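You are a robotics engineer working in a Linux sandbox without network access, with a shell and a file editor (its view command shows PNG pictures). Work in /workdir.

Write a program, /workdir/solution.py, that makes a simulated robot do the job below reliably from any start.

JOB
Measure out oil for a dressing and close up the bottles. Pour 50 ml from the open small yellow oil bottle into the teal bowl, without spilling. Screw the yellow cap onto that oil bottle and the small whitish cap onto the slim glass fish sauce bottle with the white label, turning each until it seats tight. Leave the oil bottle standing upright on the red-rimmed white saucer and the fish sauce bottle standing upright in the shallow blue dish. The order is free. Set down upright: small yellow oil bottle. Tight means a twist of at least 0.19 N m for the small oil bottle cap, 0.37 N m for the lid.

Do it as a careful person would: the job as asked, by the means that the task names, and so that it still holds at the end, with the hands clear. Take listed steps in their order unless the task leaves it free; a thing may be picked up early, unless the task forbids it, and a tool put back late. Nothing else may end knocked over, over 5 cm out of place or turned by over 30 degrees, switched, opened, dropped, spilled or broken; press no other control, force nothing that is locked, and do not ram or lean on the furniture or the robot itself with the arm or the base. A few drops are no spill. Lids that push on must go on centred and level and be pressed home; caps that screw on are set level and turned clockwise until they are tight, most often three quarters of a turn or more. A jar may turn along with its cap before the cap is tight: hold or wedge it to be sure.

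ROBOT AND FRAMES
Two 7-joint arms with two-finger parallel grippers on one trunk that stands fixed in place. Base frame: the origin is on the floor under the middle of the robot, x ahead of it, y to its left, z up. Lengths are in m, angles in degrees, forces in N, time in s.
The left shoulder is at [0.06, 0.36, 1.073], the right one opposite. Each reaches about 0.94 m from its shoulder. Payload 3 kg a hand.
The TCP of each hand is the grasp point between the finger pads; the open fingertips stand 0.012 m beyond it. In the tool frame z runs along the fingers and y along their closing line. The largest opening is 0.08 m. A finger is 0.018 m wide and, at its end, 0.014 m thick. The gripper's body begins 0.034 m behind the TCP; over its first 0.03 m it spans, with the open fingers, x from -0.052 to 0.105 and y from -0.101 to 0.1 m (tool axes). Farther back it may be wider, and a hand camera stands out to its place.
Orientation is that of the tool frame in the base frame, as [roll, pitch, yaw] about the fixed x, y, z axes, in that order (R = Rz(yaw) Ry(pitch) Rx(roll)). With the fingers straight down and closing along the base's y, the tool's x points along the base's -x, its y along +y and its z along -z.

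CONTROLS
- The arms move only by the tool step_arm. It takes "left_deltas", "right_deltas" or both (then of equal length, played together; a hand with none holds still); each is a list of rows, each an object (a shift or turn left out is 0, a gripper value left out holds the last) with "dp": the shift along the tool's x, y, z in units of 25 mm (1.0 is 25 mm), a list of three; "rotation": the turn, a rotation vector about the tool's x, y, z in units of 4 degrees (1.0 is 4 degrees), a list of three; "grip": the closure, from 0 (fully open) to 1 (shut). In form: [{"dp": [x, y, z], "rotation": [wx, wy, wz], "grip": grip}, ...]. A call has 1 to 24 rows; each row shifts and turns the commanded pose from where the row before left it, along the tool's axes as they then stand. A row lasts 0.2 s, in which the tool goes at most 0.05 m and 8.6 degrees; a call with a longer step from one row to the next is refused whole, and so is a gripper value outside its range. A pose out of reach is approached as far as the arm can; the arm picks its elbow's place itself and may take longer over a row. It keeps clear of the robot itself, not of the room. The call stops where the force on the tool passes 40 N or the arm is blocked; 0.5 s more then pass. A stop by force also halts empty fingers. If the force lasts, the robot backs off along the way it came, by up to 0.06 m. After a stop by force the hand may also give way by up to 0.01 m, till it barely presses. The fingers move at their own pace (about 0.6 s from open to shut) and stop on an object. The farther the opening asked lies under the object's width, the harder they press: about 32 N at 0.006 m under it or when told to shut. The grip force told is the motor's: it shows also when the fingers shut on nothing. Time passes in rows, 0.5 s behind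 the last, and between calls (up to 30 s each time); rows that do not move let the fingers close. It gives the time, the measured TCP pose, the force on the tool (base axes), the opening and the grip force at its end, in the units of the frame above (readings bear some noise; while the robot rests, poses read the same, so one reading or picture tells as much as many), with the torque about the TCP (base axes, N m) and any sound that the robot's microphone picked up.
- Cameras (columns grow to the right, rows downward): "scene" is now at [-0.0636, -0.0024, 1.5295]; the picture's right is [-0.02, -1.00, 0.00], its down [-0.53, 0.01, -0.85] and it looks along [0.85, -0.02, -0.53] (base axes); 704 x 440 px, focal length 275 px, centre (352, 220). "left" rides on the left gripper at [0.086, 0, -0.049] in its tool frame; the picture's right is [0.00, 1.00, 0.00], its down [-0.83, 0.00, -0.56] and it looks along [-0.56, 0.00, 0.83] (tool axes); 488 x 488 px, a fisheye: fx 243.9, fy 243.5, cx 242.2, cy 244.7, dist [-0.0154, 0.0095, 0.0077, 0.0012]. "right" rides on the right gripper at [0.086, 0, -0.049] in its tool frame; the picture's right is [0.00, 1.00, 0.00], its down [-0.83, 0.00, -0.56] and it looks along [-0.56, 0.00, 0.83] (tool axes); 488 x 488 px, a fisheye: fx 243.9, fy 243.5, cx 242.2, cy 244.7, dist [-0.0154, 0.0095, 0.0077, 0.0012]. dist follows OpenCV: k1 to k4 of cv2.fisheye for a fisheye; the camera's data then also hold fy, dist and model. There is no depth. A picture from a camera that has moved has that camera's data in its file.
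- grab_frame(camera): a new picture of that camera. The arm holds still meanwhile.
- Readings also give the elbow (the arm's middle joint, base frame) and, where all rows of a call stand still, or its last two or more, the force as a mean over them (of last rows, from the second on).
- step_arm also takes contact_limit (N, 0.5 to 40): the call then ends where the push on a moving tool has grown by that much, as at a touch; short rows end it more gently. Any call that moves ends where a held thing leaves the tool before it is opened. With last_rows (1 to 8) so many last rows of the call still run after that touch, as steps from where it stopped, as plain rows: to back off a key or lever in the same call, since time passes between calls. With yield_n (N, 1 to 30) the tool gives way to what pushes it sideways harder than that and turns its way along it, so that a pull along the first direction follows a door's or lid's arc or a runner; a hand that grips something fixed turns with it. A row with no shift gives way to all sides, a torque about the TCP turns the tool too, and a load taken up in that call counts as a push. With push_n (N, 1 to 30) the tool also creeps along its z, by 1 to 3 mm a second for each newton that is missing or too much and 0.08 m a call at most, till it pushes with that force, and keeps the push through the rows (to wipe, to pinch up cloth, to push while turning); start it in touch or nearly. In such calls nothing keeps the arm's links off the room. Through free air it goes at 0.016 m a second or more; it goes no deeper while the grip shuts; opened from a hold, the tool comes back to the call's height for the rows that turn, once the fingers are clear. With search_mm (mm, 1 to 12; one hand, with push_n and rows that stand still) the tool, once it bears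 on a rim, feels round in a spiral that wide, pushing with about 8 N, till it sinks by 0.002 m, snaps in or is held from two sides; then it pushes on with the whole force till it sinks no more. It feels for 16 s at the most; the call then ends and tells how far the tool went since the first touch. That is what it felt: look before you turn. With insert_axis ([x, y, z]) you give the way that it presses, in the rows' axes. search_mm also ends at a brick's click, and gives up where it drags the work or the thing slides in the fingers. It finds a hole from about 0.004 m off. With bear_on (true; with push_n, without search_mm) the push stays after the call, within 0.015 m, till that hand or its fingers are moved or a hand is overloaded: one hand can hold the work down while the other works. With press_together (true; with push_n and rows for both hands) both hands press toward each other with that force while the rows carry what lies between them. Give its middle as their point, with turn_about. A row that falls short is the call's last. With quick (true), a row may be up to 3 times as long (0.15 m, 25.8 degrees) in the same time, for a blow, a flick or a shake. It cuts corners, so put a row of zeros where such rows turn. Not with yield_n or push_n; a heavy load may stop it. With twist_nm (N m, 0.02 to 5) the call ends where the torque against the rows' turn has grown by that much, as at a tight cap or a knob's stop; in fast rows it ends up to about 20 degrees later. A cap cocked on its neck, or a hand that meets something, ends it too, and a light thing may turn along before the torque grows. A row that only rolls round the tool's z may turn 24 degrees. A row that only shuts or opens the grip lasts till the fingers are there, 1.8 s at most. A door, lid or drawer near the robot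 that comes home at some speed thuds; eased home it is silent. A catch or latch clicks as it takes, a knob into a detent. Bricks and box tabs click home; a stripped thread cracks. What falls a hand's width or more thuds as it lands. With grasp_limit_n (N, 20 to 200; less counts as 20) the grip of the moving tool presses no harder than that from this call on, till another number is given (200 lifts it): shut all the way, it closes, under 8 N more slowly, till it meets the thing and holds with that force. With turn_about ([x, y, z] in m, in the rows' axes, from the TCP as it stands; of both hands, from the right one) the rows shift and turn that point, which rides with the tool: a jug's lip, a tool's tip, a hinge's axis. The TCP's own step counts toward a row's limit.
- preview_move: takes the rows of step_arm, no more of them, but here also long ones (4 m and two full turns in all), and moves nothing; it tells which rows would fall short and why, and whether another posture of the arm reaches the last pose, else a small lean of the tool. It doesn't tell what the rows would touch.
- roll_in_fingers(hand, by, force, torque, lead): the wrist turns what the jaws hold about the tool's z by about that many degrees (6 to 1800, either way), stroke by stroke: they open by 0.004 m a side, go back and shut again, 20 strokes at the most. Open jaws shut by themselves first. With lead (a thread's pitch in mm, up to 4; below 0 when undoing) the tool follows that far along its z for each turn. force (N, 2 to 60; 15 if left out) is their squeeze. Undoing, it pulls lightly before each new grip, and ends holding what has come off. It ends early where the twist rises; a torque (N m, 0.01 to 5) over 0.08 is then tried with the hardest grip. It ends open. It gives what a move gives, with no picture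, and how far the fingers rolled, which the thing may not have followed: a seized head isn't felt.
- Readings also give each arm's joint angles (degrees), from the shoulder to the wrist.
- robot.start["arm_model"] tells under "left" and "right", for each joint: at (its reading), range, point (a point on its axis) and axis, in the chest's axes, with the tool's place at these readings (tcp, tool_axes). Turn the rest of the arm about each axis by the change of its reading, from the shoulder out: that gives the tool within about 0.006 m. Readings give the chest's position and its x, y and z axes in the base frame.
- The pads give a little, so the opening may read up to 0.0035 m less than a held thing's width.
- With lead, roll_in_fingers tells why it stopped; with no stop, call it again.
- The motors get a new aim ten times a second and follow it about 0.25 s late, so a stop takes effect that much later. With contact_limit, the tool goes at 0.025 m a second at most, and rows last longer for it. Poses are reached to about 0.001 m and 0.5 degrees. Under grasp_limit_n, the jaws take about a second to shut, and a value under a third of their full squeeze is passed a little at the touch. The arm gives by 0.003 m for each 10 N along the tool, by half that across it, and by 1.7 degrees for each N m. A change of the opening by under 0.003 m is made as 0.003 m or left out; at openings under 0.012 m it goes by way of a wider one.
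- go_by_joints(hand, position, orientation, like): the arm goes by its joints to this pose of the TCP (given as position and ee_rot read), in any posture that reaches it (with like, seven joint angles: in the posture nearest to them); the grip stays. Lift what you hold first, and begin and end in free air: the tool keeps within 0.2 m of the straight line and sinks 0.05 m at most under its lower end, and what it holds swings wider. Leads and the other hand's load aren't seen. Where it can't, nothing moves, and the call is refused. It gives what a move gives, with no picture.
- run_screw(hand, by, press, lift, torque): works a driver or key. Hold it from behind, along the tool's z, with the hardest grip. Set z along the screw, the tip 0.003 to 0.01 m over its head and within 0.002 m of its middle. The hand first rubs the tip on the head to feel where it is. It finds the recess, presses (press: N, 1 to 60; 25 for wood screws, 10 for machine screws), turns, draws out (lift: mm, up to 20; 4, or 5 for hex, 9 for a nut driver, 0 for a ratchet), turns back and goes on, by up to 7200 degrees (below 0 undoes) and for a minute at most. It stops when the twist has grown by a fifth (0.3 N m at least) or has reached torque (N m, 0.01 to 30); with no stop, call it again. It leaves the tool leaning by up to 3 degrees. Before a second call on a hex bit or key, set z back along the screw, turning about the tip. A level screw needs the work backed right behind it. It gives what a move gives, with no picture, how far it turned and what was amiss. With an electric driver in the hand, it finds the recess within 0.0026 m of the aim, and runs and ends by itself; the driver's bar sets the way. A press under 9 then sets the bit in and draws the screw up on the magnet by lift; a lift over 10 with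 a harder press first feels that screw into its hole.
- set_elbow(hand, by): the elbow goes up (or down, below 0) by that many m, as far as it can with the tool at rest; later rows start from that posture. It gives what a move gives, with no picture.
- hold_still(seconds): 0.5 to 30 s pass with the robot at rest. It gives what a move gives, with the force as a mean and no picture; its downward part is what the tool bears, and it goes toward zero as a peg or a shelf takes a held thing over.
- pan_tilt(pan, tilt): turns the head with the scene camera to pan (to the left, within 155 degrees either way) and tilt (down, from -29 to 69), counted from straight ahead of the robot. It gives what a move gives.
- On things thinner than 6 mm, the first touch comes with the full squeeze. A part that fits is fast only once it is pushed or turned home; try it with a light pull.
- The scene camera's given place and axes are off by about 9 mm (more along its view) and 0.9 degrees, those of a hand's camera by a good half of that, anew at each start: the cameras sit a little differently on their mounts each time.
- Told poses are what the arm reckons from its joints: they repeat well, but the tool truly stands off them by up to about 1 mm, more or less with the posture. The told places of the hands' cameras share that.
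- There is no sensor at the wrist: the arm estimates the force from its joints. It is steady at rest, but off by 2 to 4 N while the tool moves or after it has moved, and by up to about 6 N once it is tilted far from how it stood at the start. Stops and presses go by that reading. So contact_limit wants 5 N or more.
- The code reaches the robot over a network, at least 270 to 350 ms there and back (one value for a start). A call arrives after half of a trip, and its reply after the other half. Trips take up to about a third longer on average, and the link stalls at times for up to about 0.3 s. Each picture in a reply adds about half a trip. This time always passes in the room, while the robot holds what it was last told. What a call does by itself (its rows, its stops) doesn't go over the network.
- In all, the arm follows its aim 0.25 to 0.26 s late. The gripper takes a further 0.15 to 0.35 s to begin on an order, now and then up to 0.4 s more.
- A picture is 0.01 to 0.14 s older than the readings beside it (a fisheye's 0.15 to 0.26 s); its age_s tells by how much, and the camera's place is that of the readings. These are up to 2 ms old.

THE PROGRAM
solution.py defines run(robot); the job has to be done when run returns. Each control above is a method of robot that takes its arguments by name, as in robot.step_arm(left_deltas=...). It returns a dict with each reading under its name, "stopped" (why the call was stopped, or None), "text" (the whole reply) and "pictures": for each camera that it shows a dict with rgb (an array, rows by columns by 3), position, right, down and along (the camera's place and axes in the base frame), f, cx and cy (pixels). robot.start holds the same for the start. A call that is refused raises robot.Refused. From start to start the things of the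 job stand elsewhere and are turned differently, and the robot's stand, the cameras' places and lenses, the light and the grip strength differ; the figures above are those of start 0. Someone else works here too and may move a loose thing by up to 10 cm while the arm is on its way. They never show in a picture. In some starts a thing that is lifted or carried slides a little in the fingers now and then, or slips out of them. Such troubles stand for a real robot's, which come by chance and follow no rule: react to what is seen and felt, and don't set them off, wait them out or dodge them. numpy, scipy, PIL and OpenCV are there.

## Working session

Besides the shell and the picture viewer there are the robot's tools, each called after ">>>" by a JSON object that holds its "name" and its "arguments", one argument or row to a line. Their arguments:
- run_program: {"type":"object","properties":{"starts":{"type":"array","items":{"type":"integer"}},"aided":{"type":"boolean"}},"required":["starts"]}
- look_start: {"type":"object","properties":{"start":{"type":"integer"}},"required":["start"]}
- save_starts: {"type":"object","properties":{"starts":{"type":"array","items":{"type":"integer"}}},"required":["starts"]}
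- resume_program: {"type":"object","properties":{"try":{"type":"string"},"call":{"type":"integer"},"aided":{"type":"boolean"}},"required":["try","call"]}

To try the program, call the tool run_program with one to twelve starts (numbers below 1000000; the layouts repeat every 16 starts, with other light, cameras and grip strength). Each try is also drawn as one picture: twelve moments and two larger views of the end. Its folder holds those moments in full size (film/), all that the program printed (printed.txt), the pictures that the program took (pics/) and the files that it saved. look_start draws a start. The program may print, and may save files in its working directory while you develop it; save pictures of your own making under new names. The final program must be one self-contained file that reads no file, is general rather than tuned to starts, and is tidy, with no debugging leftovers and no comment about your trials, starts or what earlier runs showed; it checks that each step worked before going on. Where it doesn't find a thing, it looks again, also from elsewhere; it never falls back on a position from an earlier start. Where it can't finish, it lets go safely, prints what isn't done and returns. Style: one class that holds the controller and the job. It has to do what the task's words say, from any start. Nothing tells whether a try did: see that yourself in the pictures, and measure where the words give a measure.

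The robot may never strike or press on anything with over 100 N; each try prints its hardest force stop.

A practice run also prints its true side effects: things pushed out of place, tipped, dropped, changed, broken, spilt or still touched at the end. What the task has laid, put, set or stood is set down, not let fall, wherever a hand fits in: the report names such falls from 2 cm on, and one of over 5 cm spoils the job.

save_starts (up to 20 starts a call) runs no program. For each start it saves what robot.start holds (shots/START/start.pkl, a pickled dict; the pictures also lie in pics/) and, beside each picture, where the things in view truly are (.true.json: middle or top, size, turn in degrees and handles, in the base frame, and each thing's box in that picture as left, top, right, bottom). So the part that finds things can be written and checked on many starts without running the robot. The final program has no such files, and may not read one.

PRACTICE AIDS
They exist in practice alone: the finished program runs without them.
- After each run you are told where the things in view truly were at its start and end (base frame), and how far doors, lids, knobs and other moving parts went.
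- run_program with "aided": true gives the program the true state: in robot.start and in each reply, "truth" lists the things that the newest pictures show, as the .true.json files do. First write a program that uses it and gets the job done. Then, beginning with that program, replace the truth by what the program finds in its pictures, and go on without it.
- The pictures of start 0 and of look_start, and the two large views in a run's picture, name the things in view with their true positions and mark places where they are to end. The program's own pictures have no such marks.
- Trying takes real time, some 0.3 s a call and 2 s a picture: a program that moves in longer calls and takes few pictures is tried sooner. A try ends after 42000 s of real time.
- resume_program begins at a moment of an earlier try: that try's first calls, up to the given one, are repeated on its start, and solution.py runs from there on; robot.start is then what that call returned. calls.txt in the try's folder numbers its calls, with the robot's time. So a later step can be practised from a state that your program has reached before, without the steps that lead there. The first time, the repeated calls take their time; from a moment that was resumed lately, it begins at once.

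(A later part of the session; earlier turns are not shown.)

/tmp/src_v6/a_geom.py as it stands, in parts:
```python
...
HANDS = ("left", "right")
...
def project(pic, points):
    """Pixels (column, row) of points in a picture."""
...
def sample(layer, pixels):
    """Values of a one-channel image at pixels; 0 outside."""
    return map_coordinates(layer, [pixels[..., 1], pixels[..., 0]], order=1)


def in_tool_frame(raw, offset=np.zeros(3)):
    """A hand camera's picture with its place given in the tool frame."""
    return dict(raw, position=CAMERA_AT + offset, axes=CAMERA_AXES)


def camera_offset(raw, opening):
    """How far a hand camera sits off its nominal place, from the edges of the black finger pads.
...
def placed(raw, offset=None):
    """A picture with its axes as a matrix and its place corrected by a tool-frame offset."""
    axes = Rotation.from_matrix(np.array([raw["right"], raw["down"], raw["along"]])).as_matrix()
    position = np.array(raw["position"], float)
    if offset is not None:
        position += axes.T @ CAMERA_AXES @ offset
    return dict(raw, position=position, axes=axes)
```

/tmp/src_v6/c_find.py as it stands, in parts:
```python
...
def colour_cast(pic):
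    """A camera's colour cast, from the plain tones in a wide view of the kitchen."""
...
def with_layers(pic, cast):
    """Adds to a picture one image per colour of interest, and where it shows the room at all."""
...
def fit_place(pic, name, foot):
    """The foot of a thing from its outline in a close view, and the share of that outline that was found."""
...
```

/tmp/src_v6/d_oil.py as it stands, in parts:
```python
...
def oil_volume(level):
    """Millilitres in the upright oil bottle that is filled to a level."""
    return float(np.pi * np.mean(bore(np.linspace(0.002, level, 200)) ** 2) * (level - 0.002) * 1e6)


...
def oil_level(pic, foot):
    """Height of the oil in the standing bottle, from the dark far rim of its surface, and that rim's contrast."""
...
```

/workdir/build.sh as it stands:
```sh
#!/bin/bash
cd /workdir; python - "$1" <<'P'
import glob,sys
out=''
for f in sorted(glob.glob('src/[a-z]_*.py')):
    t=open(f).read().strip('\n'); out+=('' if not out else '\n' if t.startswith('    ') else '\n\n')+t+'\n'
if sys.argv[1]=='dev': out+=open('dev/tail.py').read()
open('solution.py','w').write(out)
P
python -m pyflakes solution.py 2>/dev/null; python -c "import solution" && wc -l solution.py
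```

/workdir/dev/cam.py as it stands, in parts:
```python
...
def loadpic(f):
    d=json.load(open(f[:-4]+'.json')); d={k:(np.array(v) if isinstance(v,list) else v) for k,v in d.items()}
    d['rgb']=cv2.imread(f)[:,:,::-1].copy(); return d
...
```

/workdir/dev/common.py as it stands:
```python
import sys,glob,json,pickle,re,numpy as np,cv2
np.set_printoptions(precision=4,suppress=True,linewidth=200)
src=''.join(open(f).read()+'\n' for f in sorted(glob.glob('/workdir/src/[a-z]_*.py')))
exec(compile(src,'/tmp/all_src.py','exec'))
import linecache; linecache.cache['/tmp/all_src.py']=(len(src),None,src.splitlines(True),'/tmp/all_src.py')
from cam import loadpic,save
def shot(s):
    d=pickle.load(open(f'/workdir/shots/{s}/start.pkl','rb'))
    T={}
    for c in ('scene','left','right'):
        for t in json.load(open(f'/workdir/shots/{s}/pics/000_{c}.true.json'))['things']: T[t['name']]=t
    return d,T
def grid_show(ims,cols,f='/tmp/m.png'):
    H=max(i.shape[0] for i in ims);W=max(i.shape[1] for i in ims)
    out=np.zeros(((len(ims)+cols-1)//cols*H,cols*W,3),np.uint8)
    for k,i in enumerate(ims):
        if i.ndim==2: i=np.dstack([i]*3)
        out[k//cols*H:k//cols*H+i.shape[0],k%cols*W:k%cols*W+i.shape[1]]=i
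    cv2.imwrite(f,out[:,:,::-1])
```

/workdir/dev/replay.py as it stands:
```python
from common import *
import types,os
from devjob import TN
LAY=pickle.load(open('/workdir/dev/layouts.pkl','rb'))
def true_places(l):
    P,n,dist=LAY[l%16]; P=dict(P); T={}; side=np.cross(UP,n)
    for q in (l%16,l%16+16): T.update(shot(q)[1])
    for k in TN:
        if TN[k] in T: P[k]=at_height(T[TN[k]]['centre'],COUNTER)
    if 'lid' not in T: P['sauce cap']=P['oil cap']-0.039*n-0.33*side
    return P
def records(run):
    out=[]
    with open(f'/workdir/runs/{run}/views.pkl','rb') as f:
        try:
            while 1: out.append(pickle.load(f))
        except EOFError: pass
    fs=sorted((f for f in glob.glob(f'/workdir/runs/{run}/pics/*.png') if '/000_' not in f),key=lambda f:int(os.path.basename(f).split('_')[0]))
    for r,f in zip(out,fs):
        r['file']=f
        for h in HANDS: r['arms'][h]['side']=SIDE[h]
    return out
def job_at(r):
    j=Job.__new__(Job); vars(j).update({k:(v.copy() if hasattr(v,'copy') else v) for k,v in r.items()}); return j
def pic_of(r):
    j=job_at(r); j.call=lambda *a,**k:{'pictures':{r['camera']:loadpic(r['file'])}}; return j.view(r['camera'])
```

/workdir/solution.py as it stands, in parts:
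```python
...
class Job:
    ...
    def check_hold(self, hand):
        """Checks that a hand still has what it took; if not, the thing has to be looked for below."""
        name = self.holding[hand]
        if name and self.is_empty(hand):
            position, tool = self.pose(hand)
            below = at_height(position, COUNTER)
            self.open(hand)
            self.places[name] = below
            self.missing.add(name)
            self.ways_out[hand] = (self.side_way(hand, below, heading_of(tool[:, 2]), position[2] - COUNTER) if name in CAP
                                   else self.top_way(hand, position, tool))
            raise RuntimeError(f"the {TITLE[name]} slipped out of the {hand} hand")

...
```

View /tmp/m.png

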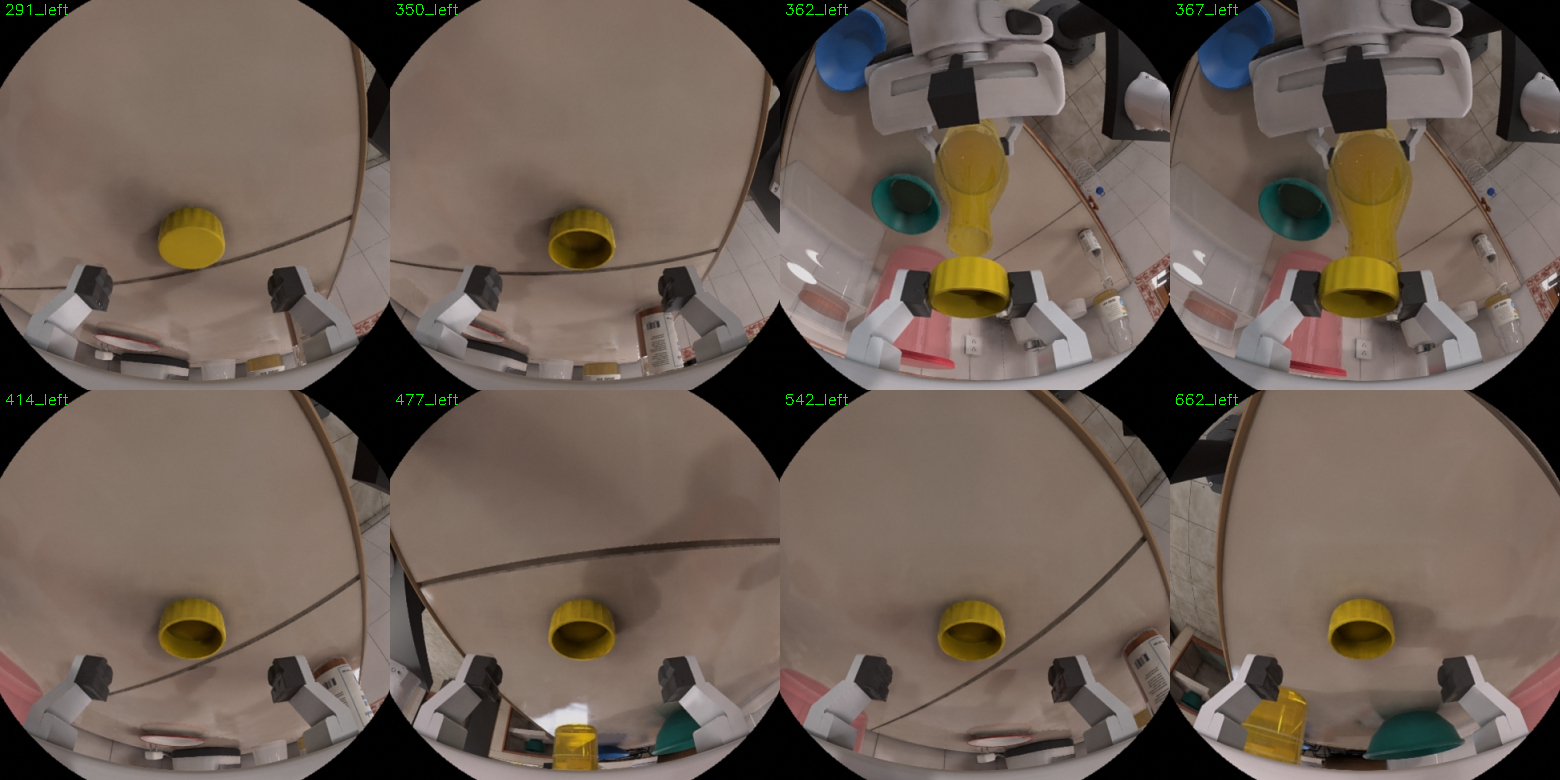

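```bash
cd /workdir/src; cat a_geom.py b_fit.py
```

```text
import warnings
from collections import Counter
from functools import partial

import cv2
import numpy as np
from scipy.ndimage import map_coordinates
from scipy.optimize import least_squares, minimize
from scipy.spatial.distance import cdist
from scipy.spatial.transform import Rotation

UP = np.array([0.0, 0.0, 1.0])
HANDS = ("left", "right")
OTHER = {"left": "right", "right": "left"}
SIDE = {"left": 1, "right": -1}
COUNTER = 0.92                                   # height of the worktop
CAMERA_AT = np.array([0.086, 0.0, -0.049])       # hand camera, tool frame
CAMERA_AXES = np.array([[0.0, 1.0, 0.0], [-0.8269, 0.0, -0.5623], [-0.5623, 0.0, 0.8269]])

# Outlines of the things: heights and the radii at these heights.
SHAPES = {
    "oil": ([0, 0.005, 0.17, 0.22, 0.246], [0.031, 0.0355, 0.0355, 0.0137, 0.0137]),
    "sauce": ([0, 0.08, 0.095, 0.12, 0.135, 0.168], [0.021, 0.021, 0.019, 0.0124, 0.0113, 0.0113]),
    "oil cap": ([0, 0.015], [0.0177, 0.0177]),
    "sauce cap": ([0, 0.018], [0.014, 0.0138]),
    "bowl": ([0, 0.025, 0.056], [0.035, 0.053, 0.0635]),
    "saucer": ([0, 0.015], [0.04, 0.065]),
    "dish": ([0, 0.03], [0.045, 0.066]),
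}
GLASS_EDGE = ([0, 0.08, 0.095, 0.118, 0.135], [0.0215, 0.0212, 0.0185, 0.011, 0.0099])   # as the sauce bottle looks
HEIGHT = {name: shape[0][-1] for name, shape in SHAPES.items()}
RADIUS = {name: max(shape[1]) for name, shape in SHAPES.items()}
TITLE = {name: name for name in SHAPES} | {"oil": "oil bottle", "sauce": "fish sauce bottle"}
CAP = {"oil": "oil cap", "sauce": "sauce cap"}
STAND = {"oil": "saucer", "sauce": "dish"}
CARRY_AT = {"oil": 0.09, "sauce": 0.13}          # heights at which the bottles are gripped
HOLD_AT = {"oil": 0.11, "sauce": 0.066}
LIFT = {"oil": 0.04, "sauce": 0.05}
GRIP_FORCE = {"oil": 28, "sauce": 32, "oil cap": 36, "sauce cap": 200}
SHUT_TO = {"oil": 0.0565}                        # so the grip slackens before it can crush the thin plastic
DISH_BOTTOM = 0.004                              # a bottle stands so much higher on the saucer or in the dish
COLLAR = 0.0135                                  # radius of the band round the fish sauce bottle's neck
CAP_GRIP = 0.014                                 # height of the TCP over a gripped cap's rim
SEATED = 0.011                                   # how far a cap sinks over its bottle's mouth
TIGHT = {"oil": 0.19, "sauce": 0.37}             # twists at which the caps are tight
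WANTED = 50.0                                    # millilitres of oil
LOOK_AT = 0.14                                   # height of level fingers while their camera looks at a thing
STAND_OFF = 0.09                                 # from a bottle's axis to the TCP before a side grip
FREE_DEPTH = 0.32                                # tubs and boxes stand farther back on the worktop
HOVER = COUNTER + 0.39                           # the hands change their posture at this height


# ---------------------------------------------------------------- geometry

def turn(vector):
    """Rotation matrix of a rotation vector in degrees."""
    return Rotation.from_rotvec(vector, degrees=True).as_matrix()


def turn_between(a, b):
    """Rotation vector in degrees that leads from axes a to axes b, in a's axes."""
    return Rotation.from_matrix(a.T @ b).as_rotvec(degrees=True)


def towards(heading):
    """Level unit vector of a heading in degrees."""
    return np.array([np.cos(np.radians(heading)), np.sin(np.radians(heading)), 0.0])


def heading_of(vector):
    return float(np.degrees(np.arctan2(vector[1], vector[0])))


def unit(vector):
    return vector / np.linalg.norm(vector, axis=-1, keepdims=True)


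def gap(a, b):
    """Level distance between two places."""
    return float(np.hypot(a[0] - b[0], a[1] - b[1]))


def at_height(place, z):
    return np.array([place[0], place[1], z])


def seat(name, foot):
    """Where the rim of a cap lies that is set on its bottle."""
    return foot + (HEIGHT[name] - SEATED) * UP


def side_axes(heading):
    """Tool axes with level fingers along the heading and the camera on top."""
    return np.column_stack([UP, towards(heading - 90), towards(heading)])


def side_pose(foot, heading, height, back=0.003):
    """Pose of level fingers that point at a bottle and stop short of its axis."""
    return foot + height * UP - back * towards(heading), side_axes(heading)


def down_axes(heading, lean=0.0):
    """Tool axes with the fingers down, leaning forward, and the camera facing the heading."""
    axes = np.column_stack([-towards(heading), towards(heading + 90), -UP])
    return axes @ turn([0.0, -lean, 0.0])


def between(a, b, count):
    """So many evenly spaced poses after pose a, up to pose b."""
    shares = np.arange(1, count + 1)[:, None] / count
    return list(zip(a[0] + shares * (b[0] - a[0]), a[1] @ turn(shares * turn_between(a[1], b[1]))))


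def spaced(poses, count):
    """A path through the poses with each leg cut into so many pieces."""
    return poses[:1] + [pose for a, b in zip(poses, poses[1:]) for pose in between(a, b, count)]


# ---------------------------------------------------------------- pictures

def project(pic, points):
    """Pixels (column, row) of points in a picture."""
    v = (np.asarray(points) - pic["position"]) @ pic["axes"].T
    x, y, z = v[..., 0], v[..., 1], v[..., 2]
    if "dist" in pic:
        r = np.hypot(x, y) + 1e-12
        angle = np.arctan2(r, z)
        k, a2 = pic["dist"], angle * angle
        scale = angle * (1 + a2 * (k[0] + a2 * (k[1] + a2 * (k[2] + a2 * k[3])))) / r
    else:
        scale = 1 / np.maximum(z, 1e-3)
    return np.stack([pic["cx"] + pic["f"] * x * scale, pic["cy"] + pic.get("fy", pic["f"]) * y * scale], -1)


def sample(layer, pixels):
    """Values of a one-channel image at pixels; 0 outside."""
    return map_coordinates(layer, [pixels[..., 1], pixels[..., 0]], order=1)


def in_tool_frame(raw, offset=np.zeros(3)):
    """A hand camera's picture with its place given in the tool frame."""
    return dict(raw, position=CAMERA_AT + offset, axes=CAMERA_AXES)


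def camera_offset(raw, opening):
    """How far a hand camera sits off its nominal place, from the edges of the black finger pads.

    Returns the offset in the tool frame and the contrast found along those edges.
    """
    pic = in_tool_frame(raw)
    light = cv2.GaussianBlur(np.log(raw["rgb"].mean(2) + 10), (0, 0), 0.8)
    run = np.linspace(0.002, 0.015, 12)[:, None]
    corner = np.array([0.009, opening / 2 + 0.0092, -0.006])
    edges = np.vstack([corner + run * [0, 0.01, 1], corner + run * [-1, -0.045, 0]])
    outward = np.repeat([[0, 0.0008, 0], [0, 0.0006, -0.0006]], len(run), 0)
    edges, outward = (np.vstack([a, a * [1, -1, 1]]) for a in (edges, outward))

    def contrast(shifts):
        shifts = np.atleast_2d(shifts)[:, None]
        points = edges - shifts[..., :3] + np.cross(shifts[..., 3:] * 10 * CAMERA_AXES[2], edges)
        step = sample(light, project(pic, points + outward)) - sample(light, project(pic, points - outward))
        return step.mean(1)

    span = np.arange(-0.014, 0.0141, 0.001)
    grid = np.stack(np.meshgrid(span, span, 2.2 * span), -1).reshape(-1, 3) @ np.c_[CAMERA_AXES, np.zeros(3)]
    best = descend(lambda x: -contrast(x)[0], grid[contrast(grid).argmax()], 0.0006)
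    return best[:3], float(contrast(best)[0])


def descend(cost, start, step):
    """Local minimum of a cost near start."""
    start = np.asarray(start, float)
    simplex = start + np.vstack([np.zeros(len(start)), np.diag(np.broadcast_to(step, start.shape))])
    options = dict(initial_simplex=simplex, xatol=2e-5, fatol=1e-4)
    return minimize(cost, start, method="Nelder-Mead", options=options).x


def placed(raw, offset=None):
    """A picture with its axes as a matrix and its place corrected by a tool-frame offset."""
    axes = Rotation.from_matrix(np.array([raw["right"], raw["down"], raw["along"]])).as_matrix()
    position = np.array(raw["position"], float)
    if offset is not None:
        position += axes.T @ CAMERA_AXES @ offset
    return dict(raw, position=position, axes=axes)
def flanks(profile, foot, axis, eye, heights):
    """Points and outward normals on the two side outlines of a turned shape as seen from eye."""
    radius = np.interp(heights, *profile)
    slope = (np.interp(heights + 0.001, *profile) - np.interp(heights - 0.001, *profile)) / 0.002
    rise = (eye - foot) @ axis
    out = eye - foot - rise * axis
    far = np.linalg.norm(out)
    cos = np.clip((radius + slope * (rise - heights)) / far, -0.98, 0.98)[:, None]
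    across = np.sqrt(1 - cos ** 2) * np.cross(axis, out / far)
    radial = np.vstack([cos * out / far + across, cos * out / far - across])
    heights, radius, slope = (np.tile(a, 2)[:, None] for a in (heights, radius, slope))
    return foot + heights * axis + radius * radial, unit(radial - slope * axis)


def ring(centre, radius, angles):
    """Points and outward normals on a level circle, at angles in degrees."""
    radial = np.column_stack([np.cos(np.radians(angles)), np.sin(np.radians(angles)), 0 * angles])
    return centre + radius * radial, radial


def fit_outline(pic, layer, outline, start, reach, floor):
    """Fits outline(x) -> (points, normals) to the places where a layer drops off outward.

    Edges are sought within the given reaches in pixels, one after the other; a drop below floor
    is no edge. Returns x and the share of the outline that lies on an edge.
    """
    start = np.asarray(start, float)
    x, share = start, 0.0
    for pixels in reach:
        points, normals = outline(x)
        at = project(pic, points)
        way = unit(project(pic, points + 0.0003 * normals) - at)
        steps = np.arange(-pixels - 1.5, pixels + 1.6, 0.25)
        values = sample(layer, at[:, None] + steps[:, None] * way[:, None])
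        drop = values[:, :-12] - values[:, 12:]
        steps = steps[6:-6]
        peak = np.argmax(drop * (1 - 0.3 * (steps / pixels) ** 2), 1)
        height = drop[np.arange(len(peak)), peak]
        weight = np.clip(drop - 0.6 * height[:, None], 1e-9, None) * (abs(steps - steps[peak, None]) <= 2)
        edge = at + way * ((weight @ steps) / weight.sum(1))[:, None]
        shown = sample(pic["shown"], edge) > 0.5
        seen = shown & (height > floor)
        if seen.sum() < 2 * len(x) + 2:
            return x, 0.0

        def misfit(v):
            off = ((project(pic, outline(v)[0]) - edge) * way).sum(1)
            return np.r_[off[seen], (v - start) * 5]

        result = least_squares(misfit, x, loss="cauchy", f_scale=max(0.6, pixels / 5), x_scale=0.001)
        x, share = result.x, np.sum(abs(result.fun[:seen.sum()]) < 1.5) / max(shown.sum(), 0.65 * len(shown))
    return x, share
```

```bash
cd /workdir/src; cat c_find.py e_arm.py
```

```text
def ramp(value, low, high):
    return np.clip((value - low) / (high - low), 0, 1)


def shown_area(pic):
    """Where a picture shows the room, and not the lens's border or the gripper's body."""
    rows, cols = np.indices(pic["rgb"].shape[:2])
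    shown = (cols > 3) & (cols < cols.max() - 3) & (rows > 3) & (rows < rows.max() - 3)
    if "dist" in pic:
        shown &= np.hypot(cols - pic["cx"], rows - pic["cy"]) < 262
        shown &= rows < 425 - 0.0011 * (cols - pic["cx"]) ** 2
    return shown


def colour_cast(pic):
    """A camera's colour cast, from the plain tones in a wide view of the kitchen."""
    rgb = cv2.GaussianBlur(pic["rgb"].astype(np.float32), (0, 0), 1.0)[shown_area(pic)] + 4
    cast = np.ones(3)
    for _ in range(3):
        even = rgb / cast
        plain = rgb[(even.min(1) > 0.62 * even.max(1)) & (rgb.min(1) > 60) & (rgb.max(1) < 240)]
        if len(plain) > 2000:
            cast = np.median(plain / plain.mean(1, keepdims=True), 0) / [1.04, 1.0, 0.96]
    return cast.astype(np.float32)


def with_layers(pic, cast):
    """Adds to a picture one image per colour of interest, and where it shows the room at all."""
    rgb = (cv2.GaussianBlur(pic["rgb"].astype(np.float32), (0, 0), 0.7) + 4) / cast
    r, g, b = np.moveaxis(rgb, 2, 0)
    yellow = (np.minimum(r, g) - b) / np.maximum(r, g)
    red = (r - g) / r
    light = np.log(rgb.min(2))
    cream = yellow - 2 * red + 0.2 * light
    window = 2 * int(np.clip(14 / (pic["position"][2] - COUNTER), 25, 100)) + 1
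    evenness = rgb.min(2) / rgb.max(2)
    plain = ramp(evenness, 0.6, 0.75)

    def over_around(layer, window=window):
        return layer - cv2.medianBlur(np.clip(64 * layer - 128, 0, 255).astype(np.uint8), window) / np.float32(64) - 2

    pale = ramp(over_around(light), 0.03, 0.3) * plain
    creamy = ramp(over_around(4 * cream + 1, window // 4 * 2 + 1), 0.1, 0.45) * ramp(evenness, 0.55, 0.65)
    paper = ramp(over_around(light - 3 * np.clip((r - b) / r, 0, 0.25)), 0.12, 0.4) * plain
    brown = ramp(red, 0.16, 0.27) * ramp((g - b) / r, 0.06, 0.11) * ramp(yellow, 0.45, 0.3)
    crimson = ramp(red, 0.28, 0.4) * ramp(yellow, 0.2, 0.12)
    rim = cv2.morphologyEx(red, cv2.MORPH_TOPHAT, np.ones((7, 7), np.uint8))
    layers = dict(
        yellow=yellow, red=red, light=light, pale=pale, dark=-0.3 * np.log(r) - 0.7 * np.log(g),
        cream=cream, whitish=(pale + creamy) / 2,
        oil=ramp(yellow, 0.25, 0.5),
        teal=ramp((g - r) / g, 0.12, 0.4) * ramp((b - g) / g, 0.25, 0.1) * ramp(b / g, 0.55, 0.75),
        blue=ramp((b - r) / b, 0.15, 0.45) * ramp((b - g) / b, 0.08, 0.22),
        rim=ramp(cv2.dilate(rim, np.ones((3, 3), np.uint8)), 0.04, 0.2),
        body=np.max([pale, paper, brown, crimson], 0),
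        streak=ramp(cv2.dilate(cv2.morphologyEx(light, cv2.MORPH_TOPHAT, np.ones((13, 13), np.uint8)), None), 0.1, 0.4),
        shown=shown_area(pic).astype(np.float32))
    return dict(pic, **layers)


def without(pic, balls):
    """A picture in which the parts that these balls cover count as not shown."""
    shown = pic["shown"].copy()
    circle = ring(np.zeros(3), 1.0, np.arange(0, 360, 20))[0][:, :2]
    for ball in balls:
        sight = ball[:3] - pic["position"]
        if sight @ pic["axes"][2] > 1.5 * ball[3] and unit(sight) @ pic["axes"][2] > 0.2:
            across = unit(np.cross(sight, pic["axes"][0]))
            outline = ball[:3] + ball[3] * circle @ [across, np.cross(unit(sight), across)]
            cv2.fillConvexPoly(shown, np.round(project(pic, outline)).astype(np.int32), 0.0)
    return dict(pic, shown=shown)


def pattern(name):
    """What marks a thing: (layer, weight, points as [sideways, away from the viewer, up])."""
    radius, height = RADIUS[name], HEIGHT[name]

    def disc(r, z, count=12):
        return ring(z * UP, r, np.arange(count) * 360 / count + 10)[0]

    def upright(sideways, heights):
        return np.array([[s, 0, z] for s in sideways for z in heights])

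    if name in ("bowl", "dish"):
        layer = "teal" if name == "bowl" else "blue"
        inside = np.vstack([disc(radius - 0.007, height), disc(0.03, height, 6)])
        outside = np.vstack([disc(radius + 0.009, height)[:6], disc(radius + 0.009, 0.5 * height)[[6, 11]]])
        return [(layer, 1, inside), (layer, -1, outside)]
    if name == "saucer":
        return [("rim", 0.9, disc(radius - 0.001, height, 20)),
                ("rim", -0.45, disc(radius - 0.022, height)), ("rim", -0.45, disc(radius + 0.022, height)),
                ("pale", 0.5, disc(radius - 0.012, 0.7 * height)), ("pale", -0.6, disc(radius + 0.012, 0.7 * height))]
    if name == "oil":
        return [("oil", 0.6, upright([-0.025, 0.025], [0.02, 0.06, 0.1, 0.15])),
                ("oil", -0.8, upright([-0.047, 0.047], [0.02, 0.06, 0.1, 0.15])),
                ("oil", 0.25, disc(0.022, 0)[7:11]), ("oil", -0.4, disc(0.047, 0)[7:11]),
                ("oil", 0.15, upright([0], [0.2, 0.238])), ("oil", -0.2, upright([-0.028, 0.028], [0.235]))]
    if name == "sauce":
        heights = [0.012, 0.024, 0.036, 0.048, 0.06]
        label = np.vstack([upright([-0.012, 0.012], heights) - [0, 0.017, 0], upright([0], heights) - [0, radius, 0]])
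        return [("body", 0.8, label), ("body", -1, upright([-0.033, 0.033], heights)),
                ("body", -0.3, disc(0.034, 0)[7:11]), ("body", -0.2, upright([-0.005, 0.005], [0.1, 0.11, 0.12])),
                ("streak", 0.4, disc(COLLAR, 0.15)[6:]), ("streak", -0.4, upright([-0.026, 0.026], [0.14, 0.155]))]
    layer = "oil" if name == "oil cap" else "whitish"
    inside = np.vstack([disc(0.55 * radius, height, 6), upright([-0.5 * radius, 0.5 * radius], [0.003])])
    outside = np.vstack([disc(radius + 0.009, height)[:6], disc(radius + 0.009, 0)[6:]])
    return [(layer, 1, inside), (layer, -1.5, outside)]


def likeness(pic, name, feet):
    """How well a thing standing at each of these places matches a picture, and how fully it is in view (0 to 1)."""
    away = unit((feet - pic["position"]) * [1, 1, 0])
    axes = np.stack([np.cross(away, UP), away, np.broadcast_to(UP, away.shape)], 1)
    score, shown = 0, []
    for layer, weight, points in pattern(name):
        pixels = project(pic, feet[:, None] + points @ axes)
        seen = sample(pic["shown"], pixels)
        score = score + weight * (sample(pic[layer], pixels) * seen + 0.3 * (1 - seen)).mean(1)
        shown.append(seen)
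    return score, ramp(np.hstack(shown).mean(1), 0.6, 0.95)


def grid_around(place, reach, step):
    """Places on a level grid, up to a distance from a place."""
    span = step * np.arange(-int(reach / step), int(reach / step) + 1)
    grid = np.stack(np.meshgrid(span, span, [0.0]), -1).reshape(-1, 3)
    return place + grid[np.linalg.norm(grid, axis=1) <= reach]


def fit_place(pic, name, foot):
    """The foot of a thing from its outline in a close view, and the share of that outline that was found."""
    if name == "sauce":
        return fit_glass_bottle(pic, foot)
    eye, radius, height = pic["position"], RADIUS[name], HEIGHT[name]
    away = heading_of(foot - eye)

    def outline(x):
        base = np.r_[x, foot[2]]
        if name == "oil":
            heights = np.r_[np.arange(0.02, 0.166, 0.004), np.arange(0.176, 0.216, 0.004)]
            return flanks((SHAPES["oil"][0], np.add(SHAPES["oil"][1], 0.0004)), base, UP, eye, heights)
        if name == "saucer":
            return ring(base + height * UP, radius - 0.003, np.arange(0, 360, 6))
        if name in ("bowl", "dish"):
            return ring(base + (height - 0.001) * UP, radius, away + np.arange(-100, 101, 4))
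        parts = [ring(base + (height - 0.001) * UP, radius - 0.0005, away + np.arange(-80, 81, 8)),
                 ring(base, radius, away + np.arange(100, 261, 8)),
                 flanks(SHAPES[name], base, UP, eye, np.linspace(0.002, height - 0.002, 6))]
        return tuple(np.vstack(part) for part in zip(*parts))

    layer, floor = {"oil": ("yellow", 0.1), "oil cap": ("yellow", 0.1), "sauce cap": ("cream", 0.04),
                    "saucer": ("light", 0.15), "bowl": ("teal", 0.3), "dish": ("blue", 0.3)}[name]
    pixels = np.clip(0.007 * pic["f"] / np.linalg.norm(foot + height / 2 * UP - eye), 5, 16)
    x, share = fit_outline(pic, pic[layer], outline, foot[:2], (pixels, 5, 3), floor)
    return np.r_[x, foot[2]], share


def fit_glass_bottle(pic, foot):
    """The foot of the fish sauce bottle from the edges of its glass and its collar or cap, and how clear these are."""
    eye = pic["position"]
    front = heading_of(eye - foot) + np.linspace(-60, 60, 13)

    def arc(height, radius, angles, way):
        return ring(foot + height * UP, radius, angles)[0], np.tile(way * UP, (len(angles), 1))

    def band(top, angles):
        return [flanks(([0, 1], [COLLAR, COLLAR]), foot, UP, eye, np.linspace(0.1487, top - 0.001, 10)),
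                arc(0.148, COLLAR, front, -1), arc(top, COLLAR, angles, 1)]

    glass = [flanks(GLASS_EDGE, foot, UP, eye, np.arange(0.01, 0.14, 0.004)), arc(0.009, RADIUS["sauce"], front, -1)]

    def steps(parts, shifts):
        points, normals = (np.vstack(part) for part in zip(*parts))
        way = 1.3 * unit(project(pic, points + 0.0003 * normals) - project(pic, points))
        at = project(pic, points + shifts[:, None])
        seen = sample(pic["shown"], at)
        return [(sample(pic[layer], at - way) - sample(pic[layer], at + way)) * seen for layer in ("light", "yellow", "red")]

    def clarity(shifts):
        bright = [np.tanh((light + 2 * abs(yellow) - 3 * red) / 0.3).mean(1)
                  for light, yellow, red in (steps(band(0.1527, front), shifts), steps(band(0.1705, front + 180), shifts))]
        light, yellow, _ = steps(glass, shifts)
        return np.maximum(*bright) + np.tanh(np.hypot(light, 2 * yellow) / 0.2).mean(1)

    coarse = grid_around(np.zeros(3), 0.012, 0.0008)
    scores = clarity(coarse)
    fine = grid_around(coarse[scores.argmax()], 0.001, 0.0002)
    best = clarity(fine)
    return foot + fine[best.argmax()], float(best.max() - np.median(scores))


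def neck_shift(pic, name, foot):
    """How far a bottle's thread, seen from above, lies to the side of where it is expected."""
    eye, top, radius = pic["position"], HEIGHT[name], SHAPES[name][1][-1]
    parts = [flanks(([0, 1], [radius + 0.0004] * 2), foot, UP, eye, top - np.linspace(0.002, 0.012, 10)),
             ring(foot + (top - 0.001) * UP, radius - 0.0003, heading_of(foot - eye) + np.r_[-90:-29:10, 30:91:10])]
    points, normals = (np.vstack(part) for part in zip(*parts))
    shifts = np.arange(-0.007, 0.0071, 0.0001)[:, None] * unit(np.cross(UP, foot - eye))
    pixels = project(pic, shifts[:, None, None] + points + np.arange(-0.002, 0.0026, 0.0005)[:, None, None] * normals)
    if name == "oil":
        change = -np.diff(sample(pic["yellow"], pixels), axis=1)
    else:
        change = np.tanh(abs(np.diff(sample(pic["light"], pixels), axis=1)) / 0.12)
    return shifts[np.argmax(change.mean(2) @ [0.2, 0.2, 0.6, 1, 1, 0, -1, -1, -1])]


def cap_slide(pic, cap):
    """How far a cap has slid down in the fingers, from a picture that is placed in the tool frame."""
    around = np.arange(-60, 61, 6)
    points = np.vstack([ring(CAP_GRIP * UP, RADIUS[cap], around)[0],
                        ring((CAP_GRIP - HEIGHT[cap]) * UP, RADIUS[cap] - 0.001, 180 + around)[0]])
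    slides = np.arange(-0.003, 0.011, 0.0002)
    pixels = project(pic, points + slides[:, None, None] * UP)
    light, yellow = (sample(pic[layer], pixels + [0, 1.3]) - sample(pic[layer], pixels - [0, 1.3]) for layer in ("dark", "yellow"))
    return float(slides[np.tanh(np.hypot(light, 2 * yellow) / 0.2).mean(1).argmax()])


def find_edge(pics, behind):
    """The worktop's front edge, before the given places: its inward direction and its distance."""
    middle = np.mean(behind, 0)
    offsets, sideways = np.arange(-0.42, 0, 0.003), np.linspace(-0.3, 0.3, 41)

    def strength(heading):
        line = middle + offsets[:, None, None] * towards(heading) + sideways[:, None] * towards(heading + 90)
        rows = []
        for pic in pics:
            pixels = project(pic, line)
            seen = sample(pic["shown"], pixels) > 0.9
            colour = np.stack([sample(pic["light"], pixels), 3 * sample(pic["yellow"], pixels)])
            step = (np.roll(colour, 1, 1) - np.roll(colour, -1, 1)) * (np.roll(seen, 1, 0) & np.roll(seen, -1, 0))
            rows.append(np.linalg.norm(np.clip(step, -0.3, 0.3).mean(2), axis=0))
        total = np.mean([cv2.dilate(row[:, None], np.ones((3, 1)))[:, 0] for row in rows], 0)
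        total[[0, 1, -2, -1]] = 0
        return total * (offsets < np.min((behind - middle) @ towards(heading)) - 0.02)

    heading = max(heading_of(middle) + np.arange(-45, 46), key=lambda h: np.sort(strength(h))[-12:].sum())
    profile = strength(heading)
    last = np.flatnonzero(profile > 0.45 * profile.max())[-1]
    return towards(heading), float(middle @ towards(heading) + offsets[last] - 0.006)
# ---------------------------------------------------------------- the arms

# The hand as balls in the tool frame (x, y, z, radius): fingers, body, camera, wrist.
HAND_BALLS = np.array(
    [[0, y, z, 0.011] for y in (-0.048, 0.048) for z in (-0.004, -0.024)]
    + [[0, y, z, 0.03] for y in (-0.074, -0.037, 0, 0.037, 0.074) for z in (-0.062, -0.085)]
    + [[-0.025, 0, -0.061, 0.027], [0.09, 0, -0.064, 0.024], [0.055, 0, -0.085, 0.02]]
    + [[0, y, -0.125, 0.026] for y in (-0.06, 0.06)]
    + [[0, 0, z, 0.048] for z in (-0.125, -0.165, -0.207, -0.25)])
WRIST_BALLS = len(HAND_BALLS) - 4
# The wrist's housing stands out to one side of the forearm: toward the elbow, sideways, 0, radius.
HOUSING_BALLS = np.array([[0, 0.085, 0, 0.05], [0.07, 0.085, 0, 0.042], [0.14, 0.065, 0, 0.05]])
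TRUNK_BALLS = np.array([[0, 0, z, 0.16] for z in (0.9, 1.05, 1.2, 1.35, 1.5)])
WOUND_BACK = {"left": 80, "right": 170}          # heading, from the arm's own, that leaves 250 degrees clockwise
NO_PLAN = dict(rating=-1.0, cost=9.0)
DOWN_POSTURE = np.array([0, 20, 0, 90, 0, 70, -45], float)
SIDE_POSTURES = np.array([[0, 30, 0, 100, 115, 60, 35], [0, 30, 0, 100, -115, 60, -35]], float)


def arm_model(start, hand):
    """An arm's joints and tool in the base frame, at the joint angles given with them."""
    model = {key: np.array(value, float) for key, value in start["arm_model"][hand].items()
             if key in ("at", "range", "point", "axis", "tcp", "tool_axes")}
    chest, axes = np.array(start["chest position"]), np.array(start["chest axes"])
    tool = Rotation.from_matrix((model["tool_axes"] @ axes).T).as_matrix()
    return dict(model, point=chest + model["point"] @ axes, axis=unit(model["axis"] @ axes),
                tcp=chest + model["tcp"] @ axes, tool_axes=tool, side=SIDE[hand])


def forward(model, angles):
    """TCP, tool axes and the joints' points and axes for rows of joint angles."""
    lean, shift = np.tile(np.eye(3), (len(angles), 1, 1)), np.zeros((len(angles), 3))
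    points, axes = [], []
    for point, axis, change in zip(model["point"], model["axis"], (angles - model["at"]).T):
        points.append(lean @ point + shift)
        axes.append(lean @ axis)
        lean = lean @ turn(change[:, None] * axis)
        shift = points[-1] - lean @ point
    return lean @ model["tcp"] + shift, lean @ model["tool_axes"], np.stack(points, 1), np.stack(axes, 1)


def inverse(model, angles, positions, tools, steps, swivel=1.0):
    """Joint angles near the given ones for tool poses, and the degrees left to the joints' limits (-1: not reached)."""
    low, high = model["range"].T
    low = np.maximum(low, [-999, -999, -999, 28, -999, -10, -999])       # no straight elbow, no folded wrist
    freedom = np.array([1, 1, swivel, 1, 1, 1, 1])
    for step in range(steps + 1):
        tcp, tool, points, axes = forward(model, angles)
        twist = Rotation.from_matrix(tools @ tool.transpose(0, 2, 1)).as_rotvec()
        error = np.hstack([positions - tcp, 0.3 * twist])
        reached = np.linalg.norm(error, axis=1) < 0.001
        if step == steps or reached.all():
            break
        slopes = np.concatenate([np.cross(axes, tcp[:, None] - points), 0.3 * axes], 2) * freedom[:, None]
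        change = (slopes @ np.linalg.solve(slopes.transpose(0, 2, 1) @ slopes + 2e-4 * np.eye(6), error[..., None]))[..., 0]
        change *= 0.4 / np.maximum(abs(change).max(1, keepdims=True), 0.4)
        angles = np.clip(angles + np.degrees(change) * freedom, low, high)
    return angles, np.where(reached, np.minimum(angles - low, high - angles).min(1), -1.0)


def carried(balls, tcp, tool):
    """Balls of the tool frame in the base frame, for rows of tool poses."""
    centres = tcp[:, None] + balls[:, :3] @ tool.transpose(0, 2, 1)
    return np.concatenate([centres, np.broadcast_to(balls[:, 3:], centres.shape[:2] + (1,))], 2)


def arm_balls(model, angles):
    """Hand, forearm and upper arm as balls, for rows of joint angles."""
    tcp, tool, points, axes = forward(model, angles)
    shoulder, elbow, wrist = points[:, 1:2], points[:, 3:4], points[:, 4:5]
    centres = np.concatenate([wrist + np.linspace(0, 1, 6)[:, None] * (elbow - wrist), (shoulder + elbow) / 2], 1)
    radii = np.broadcast_to(np.array([0.075, 0.08, 0.08, 0.08, 0.09, 0.09, 0.09])[:, None], centres.shape[:2] + (1,))
    forearm = model["side"] * np.stack([axes[:, 4], -axes[:, 5], np.cross(axes[:, 5], axes[:, 4])], 2)
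    return np.concatenate([carried(HAND_BALLS, tcp, tool), carried(HOUSING_BALLS, wrist[:, 0], forearm),
                           np.concatenate([centres, radii], 2)], 1)


def standing_balls(name, foot):
    """A standing bottle as balls."""
    heights = np.linspace(0.65 * RADIUS[name], HEIGHT[name] - 0.01, 10)
    return np.column_stack([foot + heights[:, None] * UP, np.interp(heights, *SHAPES[name])])


def bottle_balls(name):
    """A carried bottle as balls in the tool frame."""
    return standing_balls(name, -CARRY_AT[name] * UP)[:, [2, 1, 0, 3]]


def room_to_things(balls, places):
    """Least distance from each row of balls to things that stand at these places."""
    room = np.ones(len(balls))
    for name, foot in places.items():
        beside = np.linalg.norm(balls[..., :2] - foot[:2], axis=-1)
        for top, radius in zip(*SHAPES[name]):
            apart = np.hypot(np.maximum(beside - radius, 0), np.maximum(balls[..., 2] - foot[2] - top, 0))
            room = np.minimum(room, (apart - balls[..., 3]).min(1))
    return room


def room_to_balls(balls, others):
    """Least distance from each row of balls to other balls."""
    apart = cdist(balls[..., :3].reshape(-1, 3), others[:, :3]) - others[:, 3]
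    return (apart.min(1).reshape(balls.shape[:2]) - balls[..., 3]).min(1)


def worth(plan):
    """A plan's rating, less what speaks against it; the first bit of room counts most."""
    return 2 * np.sqrt(plan["rating"]) - plan["cost"] if plan["rating"] > 0 else -9.0


def best_of(plans):
    return max(plans, key=worth, default=NO_PLAN)


def rated(plans, *ratings):
    """The plans with their ratings lowered to the least of further ones."""
    return [dict(plan, rating=min(plan["rating"], *more)) for plan, *more in zip(plans, *ratings)]
```

```bash
cd /workdir; ./build.sh; grep -l "slipped out" runs/*/log.txt runs/*/printed.txt 2>/dev/null | while read f; do echo $f $(grep -h "Trouble.*slipped out" $f | sed 's/Trouble: the //; s/ slipped out of the//' | tr '\n' ' '); done; ls runs | wc -l; ls -d runs/04[013]* | wc -l; ls -l --time-style=full-iso runs/044*/ | head; ls -l --time-style=full-iso runs/043_start50[0-3]/solution.py runs/043_start50[0-3]/film.png
```

```text
1646 solution.py
runs/013_start4/log.txt oil cap left hand.
runs/015_start1/log.txt oil bottle left hand.
runs/015_start15/log.txt oil bottle left hand.
runs/015_start19/log.txt oil bottle left hand.
runs/015_start2/log.txt oil bottle left hand. oil bottle left hand.
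runs/019_start13/log.txt oil cap left hand. oil cap left hand.
runs/019_start2/log.txt fish sauce bottle left hand.
runs/021_start203/log.txt oil cap left hand.
runs/021_start211/log.txt oil cap left hand. sauce cap right hand. fish sauce bottle right hand.
runs/021_start219/log.txt oil cap left hand.
runs/040_start310/log.txt oil bottle left hand.
runs/041_start411/log.txt oil bottle left hand.
runs/041_start413/log.txt oil cap left hand.
runs/043_start501/printed.txt oil bottle left hand.
runs/043_start506/printed.txt oil cap left hand. oil cap left hand.
174
36
total 1820
-rw-r--r-- 1 agent agent    5473 1970-01-01 00:00:00.000000000 +0000 calls.txt
drwxr-xr-x 2 agent agent    4096 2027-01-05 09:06:28.594525823 +0000 film
-rw-r--r-- 1 agent agent 1752576 1970-01-01 00:00:00.000000000 +0000 film.png
drwxr-xr-x 2 agent agent    4096 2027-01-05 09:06:01.783344165 +0000 pics
-rw-r--r-- 1 agent agent     422 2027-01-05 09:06:01.794524693 +0000 printed.txt
-rw-r--r-- 1 agent agent   89132 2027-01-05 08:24:48.043888630 +0000 solution.py
-rw-r--r-- 1 agent agent 1711323 1970-01-01 00:00:00.000000000 +0000 runs/043_start500/film.png
-rw-r--r-- 1 agent agent   88325 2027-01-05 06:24:13.258289322 +0000 runs/043_start500/solution.py
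-rw-r--r-- 1 agent agent 1741285 1970-01-01 00:00:00.000000000 +0000 runs/043_start501/film.png
-rw-r--r-- 1 agent agent   88325 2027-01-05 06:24:12.862741799 +0000 runs/043_start501/solution.py
-rw-r--r-- 1 agent agent 1739129 1970-01-01 00:00:00.000000000 +0000 runs/043_start502/film.png
-rw-r--r-- 1 agent agent   88325 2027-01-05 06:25:28.340600565 +0000 runs/043_start502/solution.py
-rw-r--r-- 1 agent agent 1689642 1970-01-01 00:00:00.000000000 +0000 runs/043_start503/film.png
-rw-r--r-- 1 agent agent   88325 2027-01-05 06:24:51.177779574 +0000 runs/043_start503/solution.py
```

```bash
cd /workdir/dev; cat cam.py | head -40; cat sub.py; cat > u1.py <<'P'
from common import *
import os
def setup(run):
    d=f'/workdir/runs/{run}/pics/'
    raws={c:loadpic(d+f'000_{c}.png') for c in HANDS}
    casts={c:colour_cast(raws[c]) for c in HANDS}; offs={c:camera_offset(raws[c],0.0799)[0] for c in HANDS}
    def get(n):
        c=n.split('_')[1]; return with_layers(placed(loadpic(d+n+'.png'),offs[c]),casts[c]),offs[c]
    return get
if __name__=='__main__':
    get=setup('043_start501')
    for n in '028_left 031_left 061_left 063_left 096_left 098_left 125_left 127_left 171_right 173_right 199_right 201_right 241_left 243_left'.split():
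        pic,off=get(n); f,sh=fit_place(pic,'oil',np.array([0.666,0.057,0.92])); l,c=oil_level(pic,f)
        print(n,f,'%.2f level %.4f c %.3f vol %.1f'%(sh,l,c,oil_volume(l)),pic['position'][2]-0.92-0.086)
P
python u1.py
```

```text
import numpy as np, json, cv2
def loadpic(f):
    d=json.load(open(f[:-4]+'.json')); d={k:(np.array(v) if isinstance(v,list) else v) for k,v in d.items()}
    d['rgb']=cv2.imread(f)[:,:,::-1].copy(); return d
def project(p,X):
    v=np.asarray(X)-p['position']; x,y,z=v@p['right'],v@p['down'],v@p['along']
    if 'dist' not in p: return np.stack([p['cx']+p['f']*x/z,p['cy']+p['f']*y/z],-1)
    r=np.hypot(x,y)+1e-12; th=np.arctan2(r,z); k=p['dist']; t2=th*th
    d=th*(1+t2*(k[0]+t2*(k[1]+t2*(k[2]+t2*k[3]))))/r
    return np.stack([p['cx']+p['f']*x*d,p['cy']+p['fy']*y*d],-1)
def sample(p,X,interp=cv2.INTER_CUBIC):
    uv=project(p,X).astype(np.float32); return cv2.remap(p['rgb'],uv[...,0],uv[...,1],interp)
def elevation(p,foot,h0=-0.03,h1=0.27,w=0.06,res=0.00033):
    foot=np.array(foot); d=foot-p['position']; d[2]=0; d/=np.linalg.norm(d); side=np.array([d[1],-d[0],0])
    hh,ss=np.meshgrid(np.arange(h1,h0,-res),np.arange(-w,w,res),indexing='ij')
    im=sample(p,foot+hh[...,None]*[0,0,1]+ss[...,None]*side).copy()
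    for h in np.arange(np.ceil(h0*100),h1*100):
        y=int((h1-h/100)/res); cv2.line(im,(0,y),(10,y),(0,0,255),1); cv2.putText(im,str(int(h)),(12,y+4),0,0.35,(0,0,255),1)
    for x in np.arange(np.ceil(-w*100),w*100):
        u=int((x/100+w)/res); cv2.line(im,(u,0),(u,10),(0,0,255),1)
    return im
def save(ims,f='/tmp/m.png'):
    H=max(i.shape[0] for i in ims)
    cv2.imwrite(f,np.hstack([np.pad(i,((0,H-i.shape[0]),(0,0),(0,0))) for i in ims])[:,:,::-1])
def sub(f,a,b,c=1):
    f='/workdir/'+(f if '/' in f else 'src/'+f); t=open(f).read(); assert a in t,(f,a); open(f,'w').write(t.replace(a,b) if c==0 else t.replace(a,b,c))
def fn(f,name,new):
    "replace a whole function"
    import re
    f='/workdir/src/'+f; t=open(f).read(); m=re.search(r'^( *)def %s\('%name,t,re.M); ind=m[1]
    e=re.search(r'\n\n+(?=%s\S|\S)'%ind,t[m.start():]); end=m.start()+e.start() if e else len(t.rstrip('\n'))
    open(f,'w').write(t[:m.start()]+new.strip('\n')+t[end:] if new else t[:m.start()]+t[end:].lstrip('\n'))
028_left [0.6651 0.057  0.92  ] 0.90 level 0.1288 c 0.119 vol 451.3 0.09053429181577918
031_left [0.6651 0.0571 0.92  ] 0.88 level 0.1285 c 0.168 vol 450.3 0.09013707470392182
061_left [0.666  0.0565 0.92  ] 0.87 level 0.1207 c 0.028 vol 422.7 0.09133441243971371
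063_left [0.6661 0.0568 0.92  ] 0.88 level 0.1209 c 0.048 vol 423.2 0.08963450217672528
096_left [0.665  0.0576 0.92  ] 0.84 level 0.1206 c 0.042 vol 422.1 0.08883539486470668
098_left [0.6654 0.0578 0.92  ] 0.83 level 0.1205 c 0.054 vol 421.9 0.08873485664228384
125_left [0.667  0.0581 0.92  ] 0.91 level 0.1168 c 0.084 vol 408.7 0.08953599542813426
127_left [0.667  0.0582 0.92  ] 0.93 level 0.1165 c 0.082 vol 407.7 0.08913578214199444
171_right [0.666 0.059 0.92 ] 0.93 level 0.1174 c 0.109 vol 410.8 0.09553181853533463
173_right [0.6663 0.0585 0.92  ] 0.91 level 0.1169 c 0.106 vol 409.1 0.09633248499801803
199_right [0.666  0.0581 0.92  ] 0.91 level 0.1164 c 0.122 vol 407.2 0.09582046269390429
201_right [0.6665 0.0582 0.92  ] 0.88 level 0.1159 c 0.095 vol 405.5 0.09582025485066789
241_left [0.6661 0.0571 0.92  ] 0.84 level 0.1159 c 0.103 vol 405.2 0.08923410047162791
243_left [0.6662 0.0571 0.92  ] 0.84 level 0.1156 c 0.080 vol 404.3 0.08893425782602501
```

```bash
cd /workdir/runs; grep -h "LEVEL\|GAUGE\|Trouble" 041_start411/log.txt | tr '\n' ';' | cut -c1-1500; echo; cat 04[01]_*/log.txt | grep -B1 GAUGE | grep LEVEL | sort -k3 -n | head -20 | tr '\n' ';'; cd ../dev; cat > u2.py <<'P'
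from replay import *
def at_hand(pic):
    points=np.array([[x,y,0.003] for x in (0.03,0.045,0.06) for y in (-0.032,0.032)])
    return sample(pic['oil'],project(pic,points))
import collections
res=collections.defaultdict(list)
for run in sys.argv[1:]:
    for r in records(run):
        c=r['camera']
        if c=='scene': continue
        held=r['holding'][c]=='oil'
        if held or 'gauge' in r['stack'] or ('take' in r['stack'] and 'locate' in r['stack']):
            pic=with_layers(placed(loadpic(r['file'])),r['casts'][c])
            v=at_hand(in_tool_frame(pic,r['offsets'][c])); res[held].append(round(float(v.mean()),2))
for k in res: print(k,len(res[k]),sorted(res[k])[:8],sorted(res[k])[-8:])
from u1 import setup
get=setup('043_start501')
for n in ('272_left','278_left','209_right'):
    pic,off=get(n); print(n,at_hand(in_tool_frame(pic,off)))
P
python u2.py 041_start400 041_start404 041_start410 041_start411 041_start413 040_start315 040_start319
```

```text
  LEVEL 0.1638 0.14;  LEVEL 0.1638 0.16;GAUGE 576.4 poured 0.0 0;Trouble: the oil bottle slipped out of the left hand.;  LEVEL 0.1666 0.02;  LEVEL 0.1917 -0.00;Trouble: the oil's level can't be read.;  LEVEL 0.1750 -0.00;  LEVEL 0.0643 0.00;Trouble: the oil's level can't be read.;  LEVEL 0.2023 -0.01;  LEVEL 0.1309 -0.00;Trouble: the oil's level can't be read.;  LEVEL 0.1499 0.01;  LEVEL 0.1534 0.01;Trouble: the oil's level can't be read.;  LEVEL 0.1511 0.00;  LEVEL 0.0758 0.00;Trouble: the oil's level can't be read.;  LEVEL 0.1745 -0.00;  LEVEL 0.2055 0.00;Trouble: the oil's level can't be read.;  LEVEL 0.1296 -0.00;  LEVEL 0.1033 -0.00;Trouble: the oil's level can't be read.;  LEVEL 0.1862 -0.00;  LEVEL 0.1336 0.00;Trouble: the oil's level can't be read.;

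  LEVEL 0.1414 0.04;  LEVEL 0.1492 0.07;  LEVEL 0.1214 0.09;  LEVEL 0.1203 0.10;  LEVEL 0.1221 0.10;  LEVEL 0.1226 0.10;  LEVEL 0.1187 0.11;  LEVEL 0.1237 0.11;  LEVEL 0.1372 0.11;  LEVEL 0.1420 0.11;  LEVEL 0.1156 0.12;  LEVEL 0.1206 0.12;  LEVEL 0.1208 0.12;  LEVEL 0.1215 0.12;  LEVEL 0.1398 0.12;  LEVEL 0.1217 0.13;  LEVEL 0.1234 0.13;  LEVEL 0.1279 0.13;  LEVEL 0.1342 0.13;  LEVEL 0.1356 0.13;False 109 [0.0, 0.0, 0.0, 0.0, 0.0, 0.0, 0.0, 0.0] [0.0, 0.0, 0.0, 0.0, 0.0, 0.0, 0.31, 0.42]
True 153 [0.11, 0.45, 0.58, 0.58, 0.7, 0.79, 0.84, 0.85] [1.0, 1.0, 1.0, 1.0, 1.0, 1.0, 1.0, 1.0]
272_left [1. 1. 1. 1. 1. 1.]
278_left [1.     0.4394 1.     1.     0.8837 1.    ]
209_right [0.7276 0.6225 0.0135 0.1537 0.     0.    ]
```

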